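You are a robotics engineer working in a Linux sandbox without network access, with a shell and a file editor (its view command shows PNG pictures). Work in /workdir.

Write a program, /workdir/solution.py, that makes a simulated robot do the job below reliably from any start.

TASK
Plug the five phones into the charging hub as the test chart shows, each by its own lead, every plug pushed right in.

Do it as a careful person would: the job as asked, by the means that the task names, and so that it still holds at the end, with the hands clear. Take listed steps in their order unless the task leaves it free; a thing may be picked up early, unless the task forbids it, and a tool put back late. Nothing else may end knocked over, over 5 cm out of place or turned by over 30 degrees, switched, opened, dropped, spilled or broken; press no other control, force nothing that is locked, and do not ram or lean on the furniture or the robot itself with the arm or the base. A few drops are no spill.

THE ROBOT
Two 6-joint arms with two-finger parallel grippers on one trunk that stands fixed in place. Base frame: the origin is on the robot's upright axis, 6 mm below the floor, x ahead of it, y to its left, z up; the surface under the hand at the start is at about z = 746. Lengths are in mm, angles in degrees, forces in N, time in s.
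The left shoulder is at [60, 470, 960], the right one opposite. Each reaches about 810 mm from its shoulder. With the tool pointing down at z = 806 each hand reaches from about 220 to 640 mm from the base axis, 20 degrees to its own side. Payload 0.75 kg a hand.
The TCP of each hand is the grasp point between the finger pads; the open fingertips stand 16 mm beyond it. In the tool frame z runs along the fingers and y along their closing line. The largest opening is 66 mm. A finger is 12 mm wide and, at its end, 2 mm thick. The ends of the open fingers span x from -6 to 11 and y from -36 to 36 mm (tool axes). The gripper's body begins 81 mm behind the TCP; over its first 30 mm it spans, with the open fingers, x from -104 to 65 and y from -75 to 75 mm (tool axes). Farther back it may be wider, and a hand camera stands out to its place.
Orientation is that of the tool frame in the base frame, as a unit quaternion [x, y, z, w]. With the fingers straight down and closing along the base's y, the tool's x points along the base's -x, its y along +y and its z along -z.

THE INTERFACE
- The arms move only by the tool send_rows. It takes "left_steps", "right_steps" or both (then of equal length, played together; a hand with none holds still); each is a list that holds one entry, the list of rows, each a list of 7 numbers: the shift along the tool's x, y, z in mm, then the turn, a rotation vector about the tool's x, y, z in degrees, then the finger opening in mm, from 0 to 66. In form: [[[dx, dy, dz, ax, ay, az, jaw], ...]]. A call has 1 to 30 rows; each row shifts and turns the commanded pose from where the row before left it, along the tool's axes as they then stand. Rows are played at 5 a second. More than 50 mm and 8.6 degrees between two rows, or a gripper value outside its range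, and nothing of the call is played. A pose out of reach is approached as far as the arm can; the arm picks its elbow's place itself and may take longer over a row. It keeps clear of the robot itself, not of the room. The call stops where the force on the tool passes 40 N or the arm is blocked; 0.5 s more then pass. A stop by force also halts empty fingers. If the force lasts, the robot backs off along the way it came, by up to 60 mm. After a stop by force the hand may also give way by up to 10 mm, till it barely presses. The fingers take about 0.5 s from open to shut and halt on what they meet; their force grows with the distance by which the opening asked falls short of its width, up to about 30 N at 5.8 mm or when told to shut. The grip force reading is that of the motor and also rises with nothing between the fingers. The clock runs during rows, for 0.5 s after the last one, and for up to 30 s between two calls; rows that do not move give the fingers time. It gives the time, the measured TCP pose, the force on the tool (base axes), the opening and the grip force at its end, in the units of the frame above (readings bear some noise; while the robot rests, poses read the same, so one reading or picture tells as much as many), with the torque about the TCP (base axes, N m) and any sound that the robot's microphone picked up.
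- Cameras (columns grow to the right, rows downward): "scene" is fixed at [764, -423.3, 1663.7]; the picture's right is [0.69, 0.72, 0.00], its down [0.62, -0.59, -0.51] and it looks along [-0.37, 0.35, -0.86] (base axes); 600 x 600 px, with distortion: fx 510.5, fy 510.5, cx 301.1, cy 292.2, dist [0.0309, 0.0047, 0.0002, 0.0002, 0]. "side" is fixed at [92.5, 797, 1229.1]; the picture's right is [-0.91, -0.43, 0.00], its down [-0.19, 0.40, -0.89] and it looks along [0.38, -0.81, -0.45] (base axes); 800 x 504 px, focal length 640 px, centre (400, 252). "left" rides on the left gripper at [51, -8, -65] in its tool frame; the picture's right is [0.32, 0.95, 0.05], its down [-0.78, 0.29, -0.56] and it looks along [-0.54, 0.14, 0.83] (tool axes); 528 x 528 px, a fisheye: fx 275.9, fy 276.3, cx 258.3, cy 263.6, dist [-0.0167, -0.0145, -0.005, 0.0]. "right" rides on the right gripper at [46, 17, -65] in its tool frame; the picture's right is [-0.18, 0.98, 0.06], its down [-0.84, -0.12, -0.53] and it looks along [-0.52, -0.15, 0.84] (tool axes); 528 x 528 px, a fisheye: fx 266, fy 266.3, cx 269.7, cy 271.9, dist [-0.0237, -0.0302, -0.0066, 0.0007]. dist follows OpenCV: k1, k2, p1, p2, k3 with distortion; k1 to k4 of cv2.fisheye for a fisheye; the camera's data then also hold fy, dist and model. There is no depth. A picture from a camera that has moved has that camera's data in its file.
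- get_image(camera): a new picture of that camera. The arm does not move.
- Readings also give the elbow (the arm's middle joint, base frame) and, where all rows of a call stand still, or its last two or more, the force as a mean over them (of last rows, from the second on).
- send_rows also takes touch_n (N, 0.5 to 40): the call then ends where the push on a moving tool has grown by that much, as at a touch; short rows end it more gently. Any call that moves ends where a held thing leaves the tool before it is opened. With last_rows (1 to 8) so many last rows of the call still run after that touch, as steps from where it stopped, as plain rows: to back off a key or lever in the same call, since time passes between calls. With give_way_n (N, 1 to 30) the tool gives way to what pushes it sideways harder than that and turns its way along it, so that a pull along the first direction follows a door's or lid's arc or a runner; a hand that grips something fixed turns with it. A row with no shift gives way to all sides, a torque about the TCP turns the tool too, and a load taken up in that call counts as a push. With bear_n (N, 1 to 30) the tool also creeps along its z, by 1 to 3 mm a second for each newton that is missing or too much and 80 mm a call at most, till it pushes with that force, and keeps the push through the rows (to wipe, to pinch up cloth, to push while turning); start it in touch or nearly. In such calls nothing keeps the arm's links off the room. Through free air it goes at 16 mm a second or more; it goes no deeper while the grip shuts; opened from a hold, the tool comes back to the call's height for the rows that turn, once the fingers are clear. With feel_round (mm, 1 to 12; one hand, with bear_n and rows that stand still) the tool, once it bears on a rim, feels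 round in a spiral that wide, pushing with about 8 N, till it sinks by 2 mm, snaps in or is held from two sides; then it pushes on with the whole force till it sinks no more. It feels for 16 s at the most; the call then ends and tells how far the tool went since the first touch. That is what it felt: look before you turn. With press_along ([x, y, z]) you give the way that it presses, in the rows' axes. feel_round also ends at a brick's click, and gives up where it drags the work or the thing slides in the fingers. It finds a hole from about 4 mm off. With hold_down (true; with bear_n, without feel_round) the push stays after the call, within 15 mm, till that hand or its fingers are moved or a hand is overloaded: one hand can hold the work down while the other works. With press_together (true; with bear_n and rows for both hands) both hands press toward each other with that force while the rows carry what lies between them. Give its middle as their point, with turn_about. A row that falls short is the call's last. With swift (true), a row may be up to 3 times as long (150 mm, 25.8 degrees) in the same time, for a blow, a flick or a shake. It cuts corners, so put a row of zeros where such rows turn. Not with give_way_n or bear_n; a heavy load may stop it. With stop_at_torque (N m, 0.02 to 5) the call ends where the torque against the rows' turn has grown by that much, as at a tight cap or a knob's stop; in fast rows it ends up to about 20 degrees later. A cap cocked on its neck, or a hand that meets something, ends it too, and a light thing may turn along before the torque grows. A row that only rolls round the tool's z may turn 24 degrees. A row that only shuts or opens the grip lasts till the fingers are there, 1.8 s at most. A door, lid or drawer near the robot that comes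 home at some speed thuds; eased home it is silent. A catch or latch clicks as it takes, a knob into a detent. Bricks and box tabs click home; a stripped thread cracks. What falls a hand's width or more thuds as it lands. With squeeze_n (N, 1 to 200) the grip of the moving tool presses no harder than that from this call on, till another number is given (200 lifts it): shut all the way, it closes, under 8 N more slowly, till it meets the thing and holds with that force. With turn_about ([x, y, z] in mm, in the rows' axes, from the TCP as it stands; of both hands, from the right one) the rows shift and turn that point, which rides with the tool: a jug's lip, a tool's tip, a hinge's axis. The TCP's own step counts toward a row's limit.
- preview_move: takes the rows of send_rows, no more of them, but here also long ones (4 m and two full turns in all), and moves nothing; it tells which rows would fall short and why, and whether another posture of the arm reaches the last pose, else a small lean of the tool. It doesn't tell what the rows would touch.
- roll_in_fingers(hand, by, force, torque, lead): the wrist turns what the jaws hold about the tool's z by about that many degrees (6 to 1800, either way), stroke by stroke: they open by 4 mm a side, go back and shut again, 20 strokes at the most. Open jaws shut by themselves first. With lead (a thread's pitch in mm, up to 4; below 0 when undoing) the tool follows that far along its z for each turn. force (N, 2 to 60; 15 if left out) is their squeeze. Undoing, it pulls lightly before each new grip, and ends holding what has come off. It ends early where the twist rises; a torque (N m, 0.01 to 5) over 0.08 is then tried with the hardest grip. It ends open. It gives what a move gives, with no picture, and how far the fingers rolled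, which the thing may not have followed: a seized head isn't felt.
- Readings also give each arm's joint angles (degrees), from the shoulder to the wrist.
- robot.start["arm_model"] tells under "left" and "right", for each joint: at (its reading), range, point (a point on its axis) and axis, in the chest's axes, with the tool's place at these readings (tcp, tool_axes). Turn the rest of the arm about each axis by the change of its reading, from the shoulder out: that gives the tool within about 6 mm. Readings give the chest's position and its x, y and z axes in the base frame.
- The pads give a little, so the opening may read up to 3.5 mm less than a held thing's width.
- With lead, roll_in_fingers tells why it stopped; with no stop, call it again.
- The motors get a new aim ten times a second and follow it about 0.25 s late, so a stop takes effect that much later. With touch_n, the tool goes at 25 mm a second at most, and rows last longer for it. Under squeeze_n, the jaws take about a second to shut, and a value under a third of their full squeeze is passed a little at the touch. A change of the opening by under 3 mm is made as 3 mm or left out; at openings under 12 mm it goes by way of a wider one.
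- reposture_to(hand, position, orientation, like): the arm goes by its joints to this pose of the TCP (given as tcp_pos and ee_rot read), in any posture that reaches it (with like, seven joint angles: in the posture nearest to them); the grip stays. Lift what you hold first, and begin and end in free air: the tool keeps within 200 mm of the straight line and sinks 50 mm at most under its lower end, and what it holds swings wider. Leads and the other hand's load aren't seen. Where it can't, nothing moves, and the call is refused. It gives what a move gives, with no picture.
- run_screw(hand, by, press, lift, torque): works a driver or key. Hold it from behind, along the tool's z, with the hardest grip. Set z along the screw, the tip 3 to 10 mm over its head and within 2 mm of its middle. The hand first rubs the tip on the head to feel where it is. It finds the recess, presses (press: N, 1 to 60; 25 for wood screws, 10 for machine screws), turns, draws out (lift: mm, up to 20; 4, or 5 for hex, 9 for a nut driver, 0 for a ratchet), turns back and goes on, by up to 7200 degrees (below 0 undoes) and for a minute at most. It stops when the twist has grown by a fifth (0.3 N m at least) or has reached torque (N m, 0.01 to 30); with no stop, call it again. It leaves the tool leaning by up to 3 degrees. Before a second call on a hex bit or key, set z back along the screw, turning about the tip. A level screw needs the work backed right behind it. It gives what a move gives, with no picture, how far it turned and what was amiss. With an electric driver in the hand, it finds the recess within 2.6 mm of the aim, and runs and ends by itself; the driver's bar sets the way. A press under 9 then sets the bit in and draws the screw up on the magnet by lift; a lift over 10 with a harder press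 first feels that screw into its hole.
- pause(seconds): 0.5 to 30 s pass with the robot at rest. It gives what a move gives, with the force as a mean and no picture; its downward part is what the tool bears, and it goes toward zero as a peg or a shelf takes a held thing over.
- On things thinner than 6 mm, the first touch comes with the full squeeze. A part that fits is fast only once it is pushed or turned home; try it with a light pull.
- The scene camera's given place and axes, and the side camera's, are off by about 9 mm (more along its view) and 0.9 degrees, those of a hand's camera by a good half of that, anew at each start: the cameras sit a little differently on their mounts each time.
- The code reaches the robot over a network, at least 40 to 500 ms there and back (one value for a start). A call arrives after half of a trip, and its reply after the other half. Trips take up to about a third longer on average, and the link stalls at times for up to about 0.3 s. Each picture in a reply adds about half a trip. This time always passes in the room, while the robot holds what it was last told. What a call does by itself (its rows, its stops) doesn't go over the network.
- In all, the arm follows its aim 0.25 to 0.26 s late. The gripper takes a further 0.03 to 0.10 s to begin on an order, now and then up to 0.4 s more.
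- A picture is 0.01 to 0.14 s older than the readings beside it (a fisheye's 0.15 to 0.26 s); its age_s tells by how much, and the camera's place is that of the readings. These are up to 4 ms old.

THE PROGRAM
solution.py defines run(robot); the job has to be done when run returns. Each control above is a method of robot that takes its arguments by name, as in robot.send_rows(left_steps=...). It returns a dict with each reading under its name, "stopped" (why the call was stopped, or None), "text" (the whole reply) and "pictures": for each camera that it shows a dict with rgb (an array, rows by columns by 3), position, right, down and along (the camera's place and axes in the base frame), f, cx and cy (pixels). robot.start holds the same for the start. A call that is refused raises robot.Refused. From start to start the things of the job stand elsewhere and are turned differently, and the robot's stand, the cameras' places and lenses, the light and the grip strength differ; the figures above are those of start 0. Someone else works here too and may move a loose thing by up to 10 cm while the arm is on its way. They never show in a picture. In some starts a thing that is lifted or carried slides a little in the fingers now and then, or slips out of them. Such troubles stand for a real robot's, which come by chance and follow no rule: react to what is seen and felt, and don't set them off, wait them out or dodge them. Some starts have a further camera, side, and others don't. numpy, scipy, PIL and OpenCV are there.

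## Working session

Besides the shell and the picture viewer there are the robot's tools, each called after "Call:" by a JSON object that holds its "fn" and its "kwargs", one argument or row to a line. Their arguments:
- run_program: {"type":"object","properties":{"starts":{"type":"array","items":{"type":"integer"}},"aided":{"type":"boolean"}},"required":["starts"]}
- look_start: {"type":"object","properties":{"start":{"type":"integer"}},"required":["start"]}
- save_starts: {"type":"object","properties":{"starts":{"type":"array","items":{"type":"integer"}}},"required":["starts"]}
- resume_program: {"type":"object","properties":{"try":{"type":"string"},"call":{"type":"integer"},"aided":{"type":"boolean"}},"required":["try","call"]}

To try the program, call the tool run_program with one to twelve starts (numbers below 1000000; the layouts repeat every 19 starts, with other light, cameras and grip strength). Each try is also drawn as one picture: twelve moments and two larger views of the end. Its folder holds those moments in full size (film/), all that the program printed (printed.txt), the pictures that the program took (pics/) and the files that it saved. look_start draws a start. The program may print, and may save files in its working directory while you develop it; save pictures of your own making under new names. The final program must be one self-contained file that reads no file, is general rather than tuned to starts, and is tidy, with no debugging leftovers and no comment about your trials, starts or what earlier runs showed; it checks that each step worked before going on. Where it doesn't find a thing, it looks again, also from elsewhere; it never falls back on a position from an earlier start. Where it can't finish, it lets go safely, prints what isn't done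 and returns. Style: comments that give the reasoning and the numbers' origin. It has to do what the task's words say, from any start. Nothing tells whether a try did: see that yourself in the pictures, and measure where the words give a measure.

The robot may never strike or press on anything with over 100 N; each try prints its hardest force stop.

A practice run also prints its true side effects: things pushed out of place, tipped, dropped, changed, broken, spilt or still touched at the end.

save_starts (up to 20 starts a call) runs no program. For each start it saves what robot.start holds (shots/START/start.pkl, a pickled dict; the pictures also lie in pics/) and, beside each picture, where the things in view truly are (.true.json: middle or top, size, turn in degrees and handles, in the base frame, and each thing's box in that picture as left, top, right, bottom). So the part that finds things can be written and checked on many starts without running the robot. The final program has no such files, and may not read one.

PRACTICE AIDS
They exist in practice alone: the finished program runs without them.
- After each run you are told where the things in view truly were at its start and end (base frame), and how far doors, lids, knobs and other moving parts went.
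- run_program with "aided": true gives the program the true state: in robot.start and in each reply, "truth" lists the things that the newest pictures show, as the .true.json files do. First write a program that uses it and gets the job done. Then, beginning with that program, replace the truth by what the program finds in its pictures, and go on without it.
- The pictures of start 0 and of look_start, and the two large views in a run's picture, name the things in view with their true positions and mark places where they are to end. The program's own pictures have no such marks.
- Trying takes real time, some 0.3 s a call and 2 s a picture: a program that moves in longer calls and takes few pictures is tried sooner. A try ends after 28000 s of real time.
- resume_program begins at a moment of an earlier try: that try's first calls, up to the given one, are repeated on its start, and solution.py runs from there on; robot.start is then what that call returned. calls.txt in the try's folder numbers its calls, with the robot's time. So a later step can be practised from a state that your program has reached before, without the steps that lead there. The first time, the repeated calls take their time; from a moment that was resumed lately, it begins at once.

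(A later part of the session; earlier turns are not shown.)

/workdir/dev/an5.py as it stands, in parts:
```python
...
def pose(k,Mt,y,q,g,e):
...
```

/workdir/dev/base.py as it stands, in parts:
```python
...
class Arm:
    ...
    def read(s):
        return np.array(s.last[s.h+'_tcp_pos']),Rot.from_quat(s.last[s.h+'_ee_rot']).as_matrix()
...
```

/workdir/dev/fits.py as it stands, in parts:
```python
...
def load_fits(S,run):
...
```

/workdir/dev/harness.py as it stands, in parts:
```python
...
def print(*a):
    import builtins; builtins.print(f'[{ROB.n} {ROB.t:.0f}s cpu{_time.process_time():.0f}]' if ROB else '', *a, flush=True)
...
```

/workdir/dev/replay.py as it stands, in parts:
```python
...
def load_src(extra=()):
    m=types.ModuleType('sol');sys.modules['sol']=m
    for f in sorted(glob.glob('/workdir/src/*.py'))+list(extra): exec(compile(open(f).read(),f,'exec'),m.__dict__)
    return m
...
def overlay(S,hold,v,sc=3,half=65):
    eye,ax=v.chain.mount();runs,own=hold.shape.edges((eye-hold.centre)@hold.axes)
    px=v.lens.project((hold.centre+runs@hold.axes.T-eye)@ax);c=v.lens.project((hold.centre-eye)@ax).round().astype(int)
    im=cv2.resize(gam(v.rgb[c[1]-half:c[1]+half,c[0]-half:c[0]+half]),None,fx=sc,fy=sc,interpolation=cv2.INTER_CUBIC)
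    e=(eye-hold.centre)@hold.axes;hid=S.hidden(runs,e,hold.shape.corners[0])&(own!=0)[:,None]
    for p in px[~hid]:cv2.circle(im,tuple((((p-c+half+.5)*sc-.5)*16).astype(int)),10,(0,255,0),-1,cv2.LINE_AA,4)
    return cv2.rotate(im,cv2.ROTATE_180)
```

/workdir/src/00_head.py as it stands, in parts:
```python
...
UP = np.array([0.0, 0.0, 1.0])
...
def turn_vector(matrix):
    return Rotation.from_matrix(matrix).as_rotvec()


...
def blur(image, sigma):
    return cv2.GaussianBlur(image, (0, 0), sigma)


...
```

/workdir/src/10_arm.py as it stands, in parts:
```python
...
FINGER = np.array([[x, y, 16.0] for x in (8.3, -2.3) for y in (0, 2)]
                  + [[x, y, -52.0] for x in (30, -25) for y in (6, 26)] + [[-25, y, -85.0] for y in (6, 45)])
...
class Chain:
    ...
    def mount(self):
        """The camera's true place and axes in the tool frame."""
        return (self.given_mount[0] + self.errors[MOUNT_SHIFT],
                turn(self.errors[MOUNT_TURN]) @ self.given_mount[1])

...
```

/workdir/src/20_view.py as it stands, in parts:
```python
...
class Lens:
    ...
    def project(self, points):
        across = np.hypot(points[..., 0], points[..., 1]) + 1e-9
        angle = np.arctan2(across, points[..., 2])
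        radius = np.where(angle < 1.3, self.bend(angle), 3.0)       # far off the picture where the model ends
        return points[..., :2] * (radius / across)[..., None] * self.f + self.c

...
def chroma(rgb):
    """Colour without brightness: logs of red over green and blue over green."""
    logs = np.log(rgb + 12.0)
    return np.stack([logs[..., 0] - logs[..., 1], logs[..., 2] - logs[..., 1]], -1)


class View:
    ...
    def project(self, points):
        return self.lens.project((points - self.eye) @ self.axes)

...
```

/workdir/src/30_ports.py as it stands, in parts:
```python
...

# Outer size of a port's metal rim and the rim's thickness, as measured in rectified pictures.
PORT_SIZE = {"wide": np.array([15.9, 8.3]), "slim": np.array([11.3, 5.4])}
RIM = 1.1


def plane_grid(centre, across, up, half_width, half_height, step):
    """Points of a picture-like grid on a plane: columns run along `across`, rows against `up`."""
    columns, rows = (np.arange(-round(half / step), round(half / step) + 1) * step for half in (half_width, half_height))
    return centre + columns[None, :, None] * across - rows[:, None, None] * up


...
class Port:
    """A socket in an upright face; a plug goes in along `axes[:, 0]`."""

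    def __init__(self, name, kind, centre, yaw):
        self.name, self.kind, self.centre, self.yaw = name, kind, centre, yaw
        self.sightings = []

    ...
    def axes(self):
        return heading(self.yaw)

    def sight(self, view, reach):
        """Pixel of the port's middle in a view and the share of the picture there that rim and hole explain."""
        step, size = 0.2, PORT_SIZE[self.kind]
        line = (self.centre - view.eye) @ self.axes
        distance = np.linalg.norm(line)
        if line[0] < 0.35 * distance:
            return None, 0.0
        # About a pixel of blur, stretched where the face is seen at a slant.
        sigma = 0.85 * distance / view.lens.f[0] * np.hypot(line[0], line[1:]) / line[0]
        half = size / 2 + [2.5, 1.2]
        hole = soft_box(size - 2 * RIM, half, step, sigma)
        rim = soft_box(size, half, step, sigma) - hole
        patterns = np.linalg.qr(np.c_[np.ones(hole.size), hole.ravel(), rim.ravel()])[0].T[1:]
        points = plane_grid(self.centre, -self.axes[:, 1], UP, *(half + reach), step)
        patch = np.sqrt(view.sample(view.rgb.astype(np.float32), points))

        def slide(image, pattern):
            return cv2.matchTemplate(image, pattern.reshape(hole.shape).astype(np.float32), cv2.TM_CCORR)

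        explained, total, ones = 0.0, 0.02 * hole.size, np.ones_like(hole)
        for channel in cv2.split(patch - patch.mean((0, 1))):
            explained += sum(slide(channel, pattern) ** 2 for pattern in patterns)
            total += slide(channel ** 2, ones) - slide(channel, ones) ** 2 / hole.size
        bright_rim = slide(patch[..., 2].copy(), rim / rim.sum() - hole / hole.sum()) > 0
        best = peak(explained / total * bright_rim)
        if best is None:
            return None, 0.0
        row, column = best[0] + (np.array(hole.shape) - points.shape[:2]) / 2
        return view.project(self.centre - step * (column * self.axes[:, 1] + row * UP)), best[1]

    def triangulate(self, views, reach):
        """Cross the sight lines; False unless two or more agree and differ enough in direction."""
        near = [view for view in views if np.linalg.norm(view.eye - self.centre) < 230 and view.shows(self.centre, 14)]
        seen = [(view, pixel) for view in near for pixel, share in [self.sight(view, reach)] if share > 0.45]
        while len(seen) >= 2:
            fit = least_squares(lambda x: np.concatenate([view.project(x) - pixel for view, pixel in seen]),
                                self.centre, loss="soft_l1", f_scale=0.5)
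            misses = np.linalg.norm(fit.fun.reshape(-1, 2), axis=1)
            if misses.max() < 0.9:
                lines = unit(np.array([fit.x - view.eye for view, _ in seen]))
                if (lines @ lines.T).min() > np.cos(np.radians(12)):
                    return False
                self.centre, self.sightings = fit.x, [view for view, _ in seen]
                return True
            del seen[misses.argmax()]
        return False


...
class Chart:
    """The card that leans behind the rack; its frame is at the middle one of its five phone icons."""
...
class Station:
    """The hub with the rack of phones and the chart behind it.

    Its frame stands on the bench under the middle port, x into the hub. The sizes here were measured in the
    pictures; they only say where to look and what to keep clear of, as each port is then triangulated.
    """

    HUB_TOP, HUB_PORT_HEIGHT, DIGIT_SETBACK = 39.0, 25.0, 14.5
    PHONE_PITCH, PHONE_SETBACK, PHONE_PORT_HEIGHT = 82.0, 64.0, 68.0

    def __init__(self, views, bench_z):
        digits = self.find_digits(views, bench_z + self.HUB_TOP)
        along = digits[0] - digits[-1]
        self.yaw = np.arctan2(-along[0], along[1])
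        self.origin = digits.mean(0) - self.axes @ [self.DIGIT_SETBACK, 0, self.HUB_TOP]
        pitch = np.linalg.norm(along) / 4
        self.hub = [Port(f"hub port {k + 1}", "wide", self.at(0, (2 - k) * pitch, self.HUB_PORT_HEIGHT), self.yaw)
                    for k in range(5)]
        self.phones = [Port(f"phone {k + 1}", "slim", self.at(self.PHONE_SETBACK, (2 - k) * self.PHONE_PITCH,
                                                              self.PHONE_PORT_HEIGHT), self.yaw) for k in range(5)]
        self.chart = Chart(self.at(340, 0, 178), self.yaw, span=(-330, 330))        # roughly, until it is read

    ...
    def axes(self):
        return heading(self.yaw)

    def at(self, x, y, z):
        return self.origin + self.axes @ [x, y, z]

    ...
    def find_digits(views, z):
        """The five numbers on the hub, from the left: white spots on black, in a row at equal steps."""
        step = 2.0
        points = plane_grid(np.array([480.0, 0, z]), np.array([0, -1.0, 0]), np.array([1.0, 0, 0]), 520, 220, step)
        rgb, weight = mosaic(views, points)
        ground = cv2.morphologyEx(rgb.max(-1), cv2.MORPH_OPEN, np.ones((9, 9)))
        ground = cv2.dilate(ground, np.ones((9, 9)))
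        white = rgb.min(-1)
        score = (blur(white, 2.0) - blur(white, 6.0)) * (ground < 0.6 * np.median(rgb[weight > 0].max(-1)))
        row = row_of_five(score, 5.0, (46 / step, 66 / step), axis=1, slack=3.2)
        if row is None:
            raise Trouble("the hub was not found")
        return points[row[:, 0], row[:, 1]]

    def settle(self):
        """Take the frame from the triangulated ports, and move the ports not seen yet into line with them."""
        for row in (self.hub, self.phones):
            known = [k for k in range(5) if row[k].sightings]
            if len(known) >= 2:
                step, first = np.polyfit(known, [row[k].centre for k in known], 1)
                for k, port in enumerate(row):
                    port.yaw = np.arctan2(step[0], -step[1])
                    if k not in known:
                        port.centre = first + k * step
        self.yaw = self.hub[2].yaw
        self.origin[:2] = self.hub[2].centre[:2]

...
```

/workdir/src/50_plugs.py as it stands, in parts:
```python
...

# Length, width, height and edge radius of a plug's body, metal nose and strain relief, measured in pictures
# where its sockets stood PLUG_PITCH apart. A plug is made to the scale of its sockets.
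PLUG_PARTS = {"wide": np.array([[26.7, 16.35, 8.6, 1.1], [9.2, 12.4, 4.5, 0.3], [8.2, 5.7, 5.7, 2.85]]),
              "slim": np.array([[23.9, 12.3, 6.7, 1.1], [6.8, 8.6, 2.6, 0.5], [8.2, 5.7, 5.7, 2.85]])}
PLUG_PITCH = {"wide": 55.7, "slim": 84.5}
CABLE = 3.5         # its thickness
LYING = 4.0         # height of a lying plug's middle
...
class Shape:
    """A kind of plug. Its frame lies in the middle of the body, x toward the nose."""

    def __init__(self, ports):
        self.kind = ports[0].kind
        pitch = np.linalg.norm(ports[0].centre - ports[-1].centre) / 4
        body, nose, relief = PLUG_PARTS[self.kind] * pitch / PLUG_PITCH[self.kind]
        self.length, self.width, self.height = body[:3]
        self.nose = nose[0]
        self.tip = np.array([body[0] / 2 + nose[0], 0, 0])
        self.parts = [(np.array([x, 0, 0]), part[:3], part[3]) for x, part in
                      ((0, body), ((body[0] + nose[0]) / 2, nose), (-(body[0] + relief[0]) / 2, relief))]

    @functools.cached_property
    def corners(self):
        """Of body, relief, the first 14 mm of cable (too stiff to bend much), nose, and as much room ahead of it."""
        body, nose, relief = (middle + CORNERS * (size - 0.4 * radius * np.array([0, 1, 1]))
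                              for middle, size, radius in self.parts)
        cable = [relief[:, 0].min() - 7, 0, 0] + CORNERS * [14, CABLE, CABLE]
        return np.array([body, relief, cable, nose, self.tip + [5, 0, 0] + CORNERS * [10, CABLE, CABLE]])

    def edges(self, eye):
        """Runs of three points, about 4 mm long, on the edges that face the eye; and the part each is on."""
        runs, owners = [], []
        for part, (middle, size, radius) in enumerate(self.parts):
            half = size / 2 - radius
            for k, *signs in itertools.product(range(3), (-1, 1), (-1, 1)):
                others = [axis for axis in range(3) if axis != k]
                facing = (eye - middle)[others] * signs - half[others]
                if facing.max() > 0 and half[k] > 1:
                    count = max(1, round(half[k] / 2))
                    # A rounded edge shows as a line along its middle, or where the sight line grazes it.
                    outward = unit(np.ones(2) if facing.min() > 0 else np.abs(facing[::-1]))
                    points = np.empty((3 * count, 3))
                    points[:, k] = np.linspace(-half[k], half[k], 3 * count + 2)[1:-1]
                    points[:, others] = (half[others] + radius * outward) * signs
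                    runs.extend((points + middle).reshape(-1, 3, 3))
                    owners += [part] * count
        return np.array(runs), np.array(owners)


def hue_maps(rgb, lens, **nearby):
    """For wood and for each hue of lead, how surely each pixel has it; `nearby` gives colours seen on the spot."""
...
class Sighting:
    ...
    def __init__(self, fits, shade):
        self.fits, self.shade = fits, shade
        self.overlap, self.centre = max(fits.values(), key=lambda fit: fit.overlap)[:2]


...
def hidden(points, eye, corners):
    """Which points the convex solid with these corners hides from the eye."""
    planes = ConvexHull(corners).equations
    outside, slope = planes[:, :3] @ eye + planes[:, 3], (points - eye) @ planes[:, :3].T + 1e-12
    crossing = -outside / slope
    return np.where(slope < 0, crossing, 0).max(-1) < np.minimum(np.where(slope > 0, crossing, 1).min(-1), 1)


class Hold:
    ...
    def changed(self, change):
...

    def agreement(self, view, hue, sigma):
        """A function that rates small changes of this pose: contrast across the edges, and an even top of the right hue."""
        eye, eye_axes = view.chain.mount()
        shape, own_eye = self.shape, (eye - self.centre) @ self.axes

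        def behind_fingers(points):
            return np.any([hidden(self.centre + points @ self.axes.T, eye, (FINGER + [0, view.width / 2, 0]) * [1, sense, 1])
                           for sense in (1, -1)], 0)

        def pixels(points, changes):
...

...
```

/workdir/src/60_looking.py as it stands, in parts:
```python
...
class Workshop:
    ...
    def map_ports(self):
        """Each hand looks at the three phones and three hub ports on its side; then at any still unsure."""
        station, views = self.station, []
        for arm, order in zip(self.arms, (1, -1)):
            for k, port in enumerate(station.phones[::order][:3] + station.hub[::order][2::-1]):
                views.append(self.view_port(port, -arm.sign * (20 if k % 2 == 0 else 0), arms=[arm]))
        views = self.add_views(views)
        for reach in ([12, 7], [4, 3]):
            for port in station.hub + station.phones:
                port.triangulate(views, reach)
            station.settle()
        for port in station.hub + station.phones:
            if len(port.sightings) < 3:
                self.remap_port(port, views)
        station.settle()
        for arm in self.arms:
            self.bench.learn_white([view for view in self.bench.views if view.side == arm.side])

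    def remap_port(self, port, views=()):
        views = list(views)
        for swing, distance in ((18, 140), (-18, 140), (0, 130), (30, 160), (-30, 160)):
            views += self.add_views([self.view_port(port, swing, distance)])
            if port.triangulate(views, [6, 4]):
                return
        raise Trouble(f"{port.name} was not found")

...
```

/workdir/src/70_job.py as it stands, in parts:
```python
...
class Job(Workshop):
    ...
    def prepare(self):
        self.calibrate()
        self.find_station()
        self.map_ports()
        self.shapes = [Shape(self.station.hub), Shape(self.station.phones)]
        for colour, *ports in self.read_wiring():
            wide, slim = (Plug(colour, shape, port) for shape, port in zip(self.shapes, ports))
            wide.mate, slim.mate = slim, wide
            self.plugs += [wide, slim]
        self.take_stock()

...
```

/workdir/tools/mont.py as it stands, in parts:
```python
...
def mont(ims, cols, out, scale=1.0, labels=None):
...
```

```bash
cd /workdir; python3 - <<'E'
import re
p='src/30_ports.py';s=open(p).read()
s=s.replace('''# Outer size of a port's metal rim and the rim's thickness, as measured in rectified pictures.
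PORT_SIZE = {"wide": np.array([15.9, 8.3]), "slim": np.array([11.3, 5.4])}
RIM = 1.1
''','''# Hub and rack come in slightly different sizes. Their parts and plugs are to scale, so all their measures
# here, taken from rectified pictures, hold for ports that stand PITCH apart.
PITCH = {"wide": 55.7, "slim": 84.5}
PORT_SIZE = {"wide": np.array([15.4, 7.6]), "slim": np.array([11.4, 5.2])}      # outside the metal rim
RIM = 1.15
''')
s=s.replace('''    def __init__(self, name, kind, centre, yaw):
        self.name, self.kind, self.centre, self.yaw = name, kind, centre, yaw
''','''    def __init__(self, name, kind, scale, centre, yaw):
        self.name, self.kind, self.scale, self.centre, self.yaw = name, kind, scale, centre, yaw
''')
s=s.replace("step, size = 0.2, PORT_SIZE[self.kind]","step, size = 0.2, self.scale * PORT_SIZE[self.kind]")
s=s.replace('''    HUB_TOP, HUB_PORT_HEIGHT, DIGIT_SETBACK = 39.0, 25.0, 14.5
    PHONE_PITCH, PHONE_SETBACK, PHONE_PORT_HEIGHT = 82.0, 64.0, 68.0
''','''    HUB_TOP, HUB_PORT_HEIGHT, DIGIT_SETBACK = 39.0, 24.8, 15.0
    PHONE_SETBACK, PHONE_PORT_HEIGHT = 66.0, 69.2
''')
a=s.index("        digits = self.find_digits(");b=s.index("        self.chart = Chart(self.at(340")
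s=s[:a]+'''        scale = rack = 0.97     # the middle of their range
        for _ in range(2):
            digits = self.find_digits(views, bench_z + scale * self.HUB_TOP)
            along = digits[0] - digits[-1]
            scale = np.linalg.norm(along) / 4 / PITCH["wide"]
        self.yaw = np.arctan2(-along[0], along[1])
        self.origin = np.r_[digits.mean(0)[:2], bench_z] - scale * self.DIGIT_SETBACK * self.axes[:, 0]
        self.hub, self.phones = [], []
        for k in range(5):
            centre = self.at(0, scale * (2 - k) * PITCH["wide"], scale * self.HUB_PORT_HEIGHT)
            self.hub.append(Port(f"hub port {k + 1}", "wide", scale, centre, self.yaw))
            centre = self.at(self.PHONE_SETBACK, rack * (2 - k) * PITCH["slim"], rack * self.PHONE_PORT_HEIGHT)
            self.phones.append(Port(f"phone {k + 1}", "slim", rack, centre, self.yaw))
'''+s[b:]
s=s.replace('''                    port.yaw = np.arctan2(step[0], -step[1])
''','''                    port.yaw, port.scale = np.arctan2(step[0], -step[1]), np.linalg.norm(step) / PITCH[port.kind]
''')
s=s.replace("(46 / step, 66 / step)","(44 / step, 66 / step)")
s=s.replace("if share > 0.45]","if share > 0.55]")
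open(p,'w').write(s)

p='src/50_plugs.py';s=open(p).read()
s=s.replace('''# Length, width, height and edge radius of a plug's body, metal nose and strain relief, measured in pictures
# where its sockets stood PLUG_PITCH apart. A plug is made to the scale of its sockets.
''','''# Length, width, height and edge radius of a plug's body, metal nose and strain relief, measured in pictures.
''')
s=s.replace('''PLUG_PITCH = {"wide": 55.7, "slim": 84.5}
''','')
s=s.replace('''    def __init__(self, ports):
        self.kind = ports[0].kind
        pitch = np.linalg.norm(ports[0].centre - ports[-1].centre) / 4
        body, nose, relief = PLUG_PARTS[self.kind] * pitch / PLUG_PITCH[self.kind]
''','''    def __init__(self, port):
        self.kind = port.kind
        body, nose, relief = PLUG_PARTS[self.kind] * port.scale
''')
open(p,'w').write(s)
p='src/70_job.py';s=open(p).read()
s=s.replace("[Shape(self.station.hub), Shape(self.station.phones)]","[Shape(self.station.hub[0]), Shape(self.station.phones[0])]")
open(p,'w').write(s)
p='src/60_looking.py';s=open(p).read()
s=s.replace("for reach in ([12, 7], [4, 3]):","for reach in ([12, 8], [12, 8], [4, 3]):")
s=s.replace('''                self.remap_port(port, views)
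        station.settle()
''','''                self.remap_port(port, views)
''')
s=s.replace('''    def remap_port(self, port, views=()):
        views = list(views)
''','''    def remap_port(self, port, views):
''')
s=s.replace('''            if port.triangulate(views, [6, 4]):
                return
''','''            if port.triangulate(views, [12, 8]):
                self.station.settle()
                if port.triangulate(views, [4, 3]):
                    return
''')
open(p,'w').write(s)
E
cd dev; cat > t27.py <<'E'
from fits import *
import time
S=load_src();S.print=lambda *a:None
ims=[];lab=[]
by=sys.argv[1]
for a in sys.argv[2:]:
    run,_,ns=a.partition(':');ns=[int(x) for x in ns.split(',') if x]
    for d in load_fits(S,run):
        if d['by']==by and (not ns or d['n'] in ns):
            h0=d['hold'];t=time.time()
            h,c=h0.measured(d['view'],*d['args'])
            dt=(h.tip-h0.tip)@h0.axes;da=np.degrees(S.turn_vector(h0.axes.T@h.axes));old=(d['out'][0]+d['out'][1]@h.shape.tip-h0.tip)@h0.axes
            print(d['lab'],'+' if d['snap'] else ' ',f'{c:.2f}',dt.round(1),da.round(),'old',old.round(1),f'{time.time()-t:.1f}')
            ims.append(overlay(S,h,d['view'],2,55));lab.append(d['lab'])
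mont(ims,7,'/workdir/v/a.png',1,lab)
E
cd ..; python3 - <<'E'
p='/workdir/src/50_plugs.py';s=open(p).read()
a=s.index("    def agreement(self");
s=s[:a]+'''    def pixels(self, view, points, changes):
        """Where points of the plug appear, for each of these small changes of its pose."""
        eye, eye_axes = view.chain.mount()
        points = changes[:, None, :3] + points @ Rotation.from_rotvec(-changes[:, 3:]).as_matrix()
        return view.lens.project((points - (eye - self.centre) @ self.axes) @ (self.axes.T @ eye_axes)).astype(np.float32)

    def strangeness(self, view, hue):
        """How unlike the plug each pixel is, from 0 to 1. Its colour is taken from where it is meant to be."""
        rgb = blur(view.rgb.astype(np.float32), 1.0)
        top = self.pixels(view, self.shape.top, np.zeros((1, 6)))
        colours = cv2.remap(rgb, top, None, cv2.INTER_LINEAR)[0]
        fitting = cv2.remap(hue_maps(rgb, view.lens)[hue], top, None, cv2.INTER_LINEAR)[0]
        colour = np.median(colours[fitting >= np.median(fitting)], axis=0)
        brighter = np.log((rgb.sum(-1) + 9) / (colour.sum() + 9))
        # Within the hand's shadow the plug is about half as bright as outside it.
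        off = ((chroma(rgb) - chroma(colour)) ** 2).sum(-1) / (0.12 + 0.25 * np.linalg.norm(chroma(colour) - chroma(view.lens.white))) ** 2
        return 1 - np.exp(-off - (brighter / np.where(brighter > 0, 1.0, 0.55)) ** 4).astype(np.float32)

    def agreement(self, view, strange, sigma):
        """A function that rates small changes of this pose: contrast across the edges, and an even top of the right colour."""
        eye = view.chain.mount()[0]
        shape, own_eye = self.shape, (eye - self.centre) @ self.axes

        def behind_fingers(points):
            return np.any([hidden(self.centre + points @ self.axes.T, eye, (FINGER + [0, view.width / 2, 0]) * [1, sense, 1])
                           for sense in (1, -1)], 0)

        runs, owners = shape.edges(own_eye)
        covered = behind_fingers(runs)
        for part, corners in zip((0, 2, -1), shape.corners):
            covered |= hidden(runs, own_eye, corners) & (owners != part)[:, None]
        runs = runs[covered.sum(1) < 2].reshape(-1, 3)
        top = shape.top[~behind_fingers(shape.top)]
        if len(runs) < 18 or len(top) < 10:
            return lambda changes: np.full(len(changes), -10.0)
        rgb = 100 * np.log(blur(view.rgb.astype(np.float32), sigma) + 40)
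        slopes = [cv2.Scharr(rgb, -1, *axis, scale=1 / 32) for axis in ((1, 0), (0, 1))]
        flaws = 0.5 * np.sqrt(np.linalg.norm(slopes, axis=(0, 3))) + 3 * blur(strange, sigma)

        def rate(changes):
            on_edges = self.pixels(view, runs, changes)
            gx, gy = (cv2.remap(slope, on_edges, None, cv2.INTER_CUBIC).reshape(len(changes), -1, 3, 3).mean(2) for slope in slopes)
            along = on_edges[:, 2::3] - on_edges[:, ::3]
            length = np.linalg.norm(along, axis=-1) + 1e-6
            contrast = np.linalg.norm(gx * along[..., 1:] - gy * along[..., :1], axis=-1) / length
            # The square root lets faint edges count beside strong ones.
            return (np.average(np.sqrt(contrast), axis=1, weights=length)
                    - cv2.remap(flaws, self.pixels(view, top, changes), None, cv2.INTER_LINEAR, borderValue=5).mean(1))

        return rate

    def measured(self, view, hue):
        """The hold that the picture shows, and how clear its edges are.

        Random poses are tried and drawn in round the best of them (the cross-entropy method), first on a blurred
        picture, and starting from several pitches in case the plug has pivoted.
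        """
        chance, results, strange = np.random.default_rng(0), [], self.strangeness(view, hue)
        for pitch, width in ((0, 0.7), (0, 2.0), (-0.25, 2.0), (0.25, 2.0)):
            total = np.array([0, 0, 0, 0, pitch, 0.0])
            for sigma, spread in ((1.2 * width, [width, 0.7, width, 0.7, width, 0.7]), (0.7, 0.5)):
                rate = self.changed(total).agreement(view, strange, sigma)
                mean, covariance = np.zeros(6), np.diag((self.PLAY * spread) ** 2)
                for _ in range(10):
                    changes = chance.multivariate_normal(mean, covariance, 200)
                    score = rate(changes) - 0.02 * np.log1p(((total + changes) / self.PLAY) ** 2).sum(1)
                    best = changes[np.argsort(-score)[:30]]
                    mean, covariance = best.mean(0), 0.75 * np.cov(best.T) + 0.25 * covariance
                total = total + mean
            results.append((score.max(), total))
        clarity, total = max(results, key=lambda result: result[0])
        print('fit', [round(float(r[0]), 2) for r in results], total[:3], np.degrees(total[3:]))  #DBG
        return self.changed(total), clarity


'''
s=s.replace('''    def edges(self, eye):''','''    @functools.cached_property
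    def top(self):
        """Points on the body's upper face, clear of its edges."""
        return plane_grid(UP * self.height / 2, *np.eye(3)[:2], self.length / 2 - 4, self.width / 2 - 3, 1.5).reshape(-1, 3)

    def edges(self, eye):''')
open(p,'w').write(s)
E
cd dev; python3 t27.py insert 021_start21:122,152,171,191,271,281,291,339,368,396,424,443,468,543,670 021_start23:166,209,286,361,370,400,419,443,463,493,523
```

```text
021_21:122 + 3.36 [ 1.  -0.8  0.4] [-1. -0. -2.] old [ 0.7 -0.7  0.5] 0.4
021_21:152   2.39 [-0.1  0.4  1.1] [ 4. -2.  0.] old [ 8.2 -1.9 -6.5] 0.3
021_21:171   1.96 [-0.1 -0.7  1.3] [ 3. -2. -2.] old [ 7.8 -1.3 -6.5] 0.3
021_21:191 + 3.41 [0.  0.3 1.1] [-0. -2.  0.] old [0.4 0.3 0.8] 0.4
021_21:271   3.55 [-0.7  0.1  1.7] [-1. -1.  0.] old [0.2 0.1 1.3] 0.4
021_21:281   3.57 [-0.9 -0.2  2.3] [ 0. -4. -0.] old [ 0.1 -0.2  2. ] 0.4
021_21:291 + 2.91 [-0.6 -0.1  2.2] [ 0. -2.  0.] old [-0.2 -0.1  2.1] 0.4
021_21:339 + 2.70 [0.3 0.2 2.2] [1. 1. 1.] old [2.2 0.4 0.9] 0.4
021_21:368 + 3.49 [ 0.3  0.  -0.5] [ 1.  3. -0.] old [-0.   0.1 -0.4] 0.5
021_21:396 + 2.90 [ 2.  -0.3  0.7] [ 1. -3.  1.] old [ 1.8 -0.2  0.7] 0.4
021_21:424   2.39 [ 0.2 -0.3  2. ] [ 1. -3. -1.] old [ 7.2 -1.3 -4.3] 0.4
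021_21:443   2.73 [-0.7  0.4  3. ] [-0. -5. -1.] old [ 8.8 -1.4 -5.5] 0.4
021_21:468   2.26 [4.4 0.1 0.8] [ 3. -1. -0.] old [ 8.6 -0.8 -4. ] 0.3
021_21:543   2.29 [ 0.1 -0.1  1.4] [ 8. -3. -0.] old [12.2 -0.8 -2.2] 0.3
021_21:670   2.71 [-1.4 -2.1 -3.1] [-1.  9. -6.] old [ 6.4 -0.5 -2.2] 0.4
021_23:166 + 2.18 [ 0.3 -0.8  1.1] [ 0. -3. -2.] old [0.6 0.4 1. ] 0.4
021_23:209 + 3.39 [ 0.2 -0.2 -0. ] [ 2.  2. -1.] old [ 0.5 -0.   0. ] 0.4
021_23:286 + 3.74 [-1.7 -0.   0.9] [-2. -0. -0.] old [-1.1  0.   0.7] 0.4
021_23:361   3.10 [-0.2  0.3  0.2] [-1.  1. -1.] old [ 1.2  0.2 -0. ] 0.5
021_23:370 + 3.22 [-0.2 -0.4 -0.4] [-1.  3. -2.] old [-0.7 -0.1 -0.2] 0.5
021_23:400   2.90 [-1.2  0.5  1. ] [-3. -1. -0.] old [-1.   0.6  1. ] 0.4
021_23:419   2.75 [0.4 1.4 4.7] [ 0. -6.  1.] old [1.5 1.  4.2] 0.4
021_23:443   1.79 [ 0.5 -2.7  1.2] [-0. 10. -5.] old [-14.   -1.2  -1.2] 0.3
021_23:463 + 3.07 [0.7 0.1 1.4] [ 1. -4.  0.] old [0.4 0.2 1.4] 0.4
021_23:493 + 3.87 [1.2 0.3 0.4] [-0. -2.  0.] old [0.8 0.3 0.2] 0.5
021_23:523   2.57 [-17.4   0.6  -0.8] [3. 2. 4.] old [ 6.  -0.1 -4. ] 0.4
```

View /workdir/v/a.png

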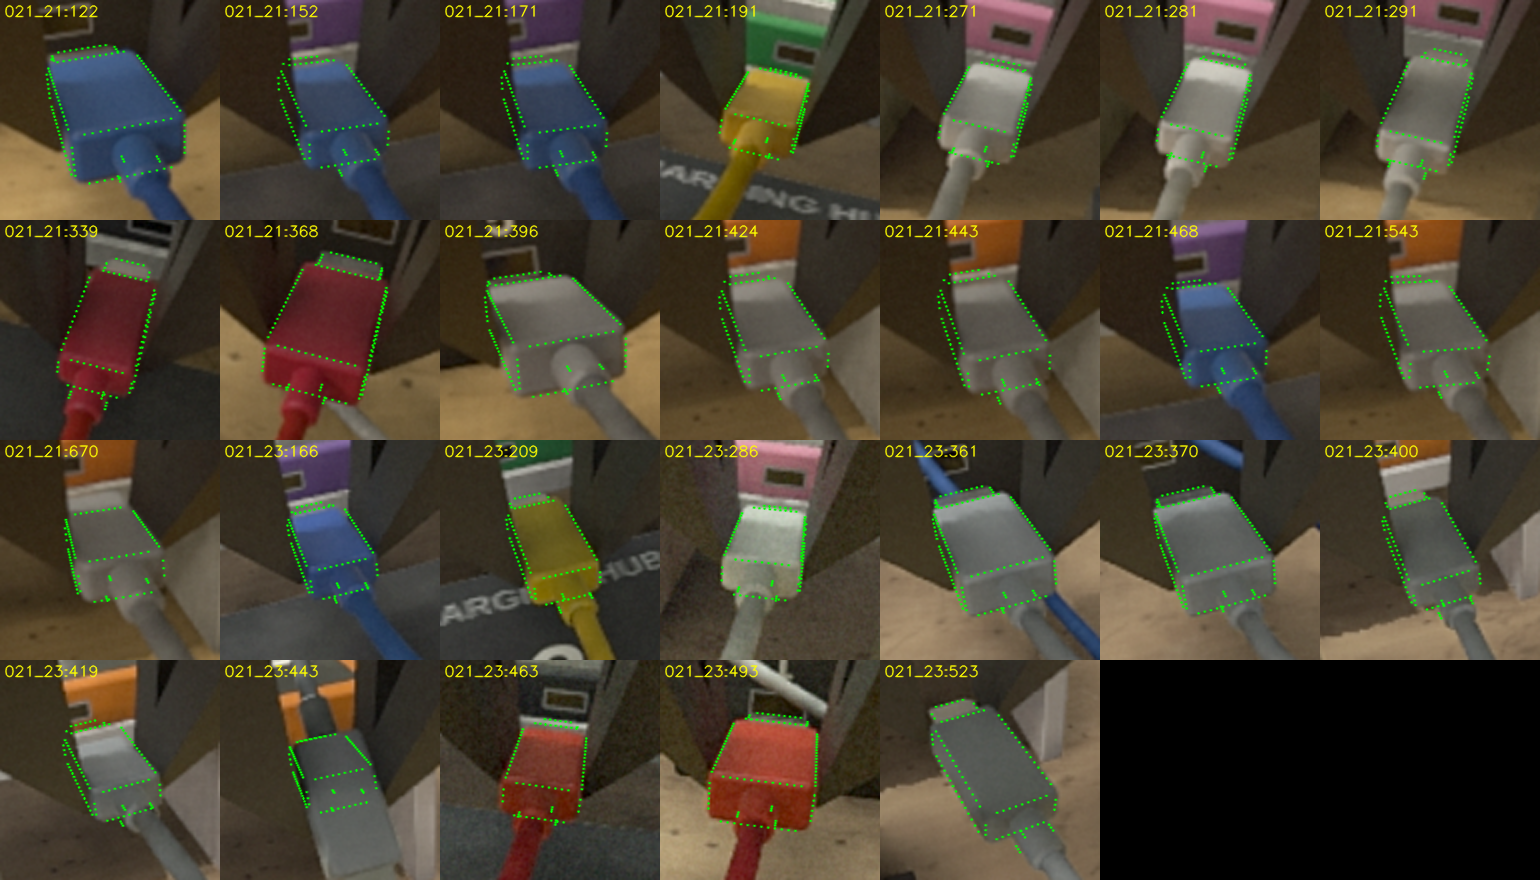

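```bash
cd /workdir; python3 - <<'E'
p='/workdir/src/50_plugs.py';s=open(p).read()
s=s.replace('''        flaws = 0.5 * np.sqrt(np.linalg.norm(slopes, axis=(0, 3))) + 3 * blur(strange, sigma)
''','''        strange = blur(strange, sigma)
        flaws = 0.5 * np.sqrt(np.linalg.norm(slopes, axis=(0, 3))) + 3 * strange
        ahead = plane_grid(shape.tip + [1, 0, shape.height / 2], *np.eye(3)[:2], 2, 2, 2.0).reshape(-1, 3)
''')
s=s.replace('''                    - cv2.remap(flaws, self.pixels(view, top, changes), None, cv2.INTER_LINEAR, borderValue=5).mean(1))
''','''                    + 0.7 * cv2.remap(strange, self.pixels(view, ahead, changes), None, cv2.INTER_LINEAR).mean(1)
                    - cv2.remap(flaws, self.pixels(view, top, changes), None, cv2.INTER_LINEAR, borderValue=5).mean(1))
''')
s=s.replace('''"""A function that rates small changes of this pose: contrast across the edges, and an even top of the right colour."""''',
'''"""Rates small changes of this pose: contrast across the edges, an even top, and something else ahead."""''')
a=s.index("    def measured(self")
s=s[:a]+'''    def measured(self, view, hue, in_port=False):
        """The hold that the picture shows, and how clear its edges are.

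        Random poses are tried and drawn in round the best of them (the cross-entropy method), first on a blurred
        picture. They start from several pitches in case the plug has pivoted; in a port, from several depths.
        """
        chance, results, strange = np.random.default_rng(0), [], self.strangeness(view, hue)
        free = np.array([1, 0, 0, 0, 0, 0] if in_port else [1, 0, 1, 0, 1, 0], bool)
        for way, width in ((0, 0.7), (0, 2.0), (-1, 2.0), (1, 2.0)):
            total = np.array([-4.5 * abs(way) + 1.5 * way, 0, 0, 0, 0, 0] if in_port else [0, 0, 0, 0, way / 4, 0])
            for sigma, spread in ((1.2 * width, np.where(free, width, 0.7)), (0.7, 0.5)):
                rate = self.changed(total).agreement(view, strange, sigma)
                mean, covariance = np.zeros(6), np.diag((self.PLAY * spread) ** 2)
                for _ in range(10):
                    changes = chance.multivariate_normal(mean, covariance, 300)
                    off = ((total + changes) / self.PLAY) ** 2
                    score = rate(changes) - np.where(free, 0.03 * np.log1p(off), 0.015 * off).sum(1)
                    best = changes[np.argsort(-score)[:40]]
                    mean, covariance = best.mean(0), 0.75 * np.cov(best.T) + 0.25 * covariance
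                total = total + mean
            results.append((score.max(), total))
        clarity, total = max(results, key=lambda result: result[0])
        print('fit', [round(float(r[0]), 2) for r in results], total[:3], np.degrees(total[3:]))  #DBG
        return self.changed(total), clarity


'''
open(p,'w').write(s)
E
cd dev; python3 t27.py insert 021_start21:152,171,271,424,443,468,543,670 021_start23:166,400,419,443,523 | cut -c1-90;  python3 t27.py gap_at_port 021_start21 021_start23 | cut -c1-60
```

```text
021_21:152   3.06 [0.2 0.2 0.9] [ 2. -1.  0.] old [ 8.2 -1.9 -6.5] 0.4
021_21:171   2.66 [ 0.1 -0.1  1.3] [ 2. -2. -1.] old [ 7.8 -1.3 -6.5] 0.4
021_21:271   4.22 [-0.5  0.1  1.6] [-1. -1. -0.] old [0.2 0.1 1.3] 0.5
021_21:424   3.06 [ 0.3 -0.2  2.1] [ 2. -4. -0.] old [ 7.2 -1.3 -4.3] 0.5
021_21:443   3.42 [ 0.1 -0.   1.1] [ 1. -2. -0.] old [ 8.8 -1.4 -5.5] 0.5
021_21:468   2.86 [4.1 0.2 0.8] [ 2. -1. -0.] old [ 8.6 -0.8 -4. ] 0.4
021_21:543   3.07 [ 0.2 -0.2  1.2] [ 4. -2. -1.] old [12.2 -0.8 -2.2] 0.5
021_21:670   3.34 [0.3 0.2 3.9] [-0. -7. -1.] old [ 6.4 -0.5 -2.2] 0.5
021_23:166 + 2.93 [-0.1 -0.4  0. ] [ 0. -0. -2.] old [0.6 0.4 1. ] 0.4
021_23:400   3.19 [-1.1  0.5  0.9] [-2. -1. -0.] old [-1.   0.6  1. ] 0.4
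021_23:419   3.35 [1.1 1.1 4.4] [-0. -6.  1.] old [1.5 1.  4.2] 0.4
021_23:443   2.15 [-0.7  0.9  1.4] [-0. 11.  2.] old [-14.   -1.2  -1.2] 0.4
021_23:523   2.88 [-17.9  -0.   -0.5] [-1.  2.  2.] old [ 6.  -0.1 -4. ] 0.5
021_21:806   3.98 [-0.   0.8 -0.4] [-3.  1.  0.] old [-0.2  
021_21:808   4.26 [-0.2  0.9  1.7] [-3. -1.  0.] old [-0.2  
021_21:810   1.97 [ 3.   0.3 -6.4] [-4. -1. -1.] old [ 2.2  
021_21:812   0.72 [ 0.  -0.7 -0.1] [ 0.  1. -3.] old [-0.  -
021_21:814   3.35 [ 1.9  0.2 -3. ] [-4. -1. -1.] old [ 2.   
021_21:816   4.43 [-0.4 -0.   2.7] [-1. -1. -1.] old [0.4 0.
021_21:819   4.90 [-0.4  0.3  0.4] [0. 2. 0.] old [-0.2  0.5
021_21:821   3.58 [-0.4  0.1  0.1] [ 1.  1. -1.] old [-0.4  
021_21:823   3.51 [-0.2  0.5 -0.5] [0. 1. 0.] old [-0.3  0.5
021_21:825   4.38 [-0.7  0.6  2. ] [ 1.  0. -1.] old [0.8 0.
021_23:590   2.45 [ -6.6   0.7 -22.9] [-0. 33.  1.] old [ -8
021_23:592   3.69 [-0.5  0.3 -3. ] [-2. 10. -2.] old [-0.4  
021_23:594   3.92 [0.3 0.7 0.1] [-1.  1.  1.] old [ 0.2  0.6
021_23:596   4.86 [-1.9 -0.   3.5] [-4.  1.  0.] old [-0.4 -
021_23:598   3.62 [ 0.3  0.8 -0.2] [-1.  1.  2.] old [ 0.2  
021_23:602   5.07 [-0.8 -0.2  1.4] [ 1. -0. -1.] old [-0.5  
021_23:604   4.13 [-1.1 -0.1  1.6] [ 1. -1. -0.] old [-0.8  
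021_23:606   2.07 [-17.2   1.8 -15.4] [ 2. 44.  2.] old [-16
021_23:608   4.96 [ 0.4 -0.6  0.3] [0. 0. 1.] old [ 0.6 -0.6
```

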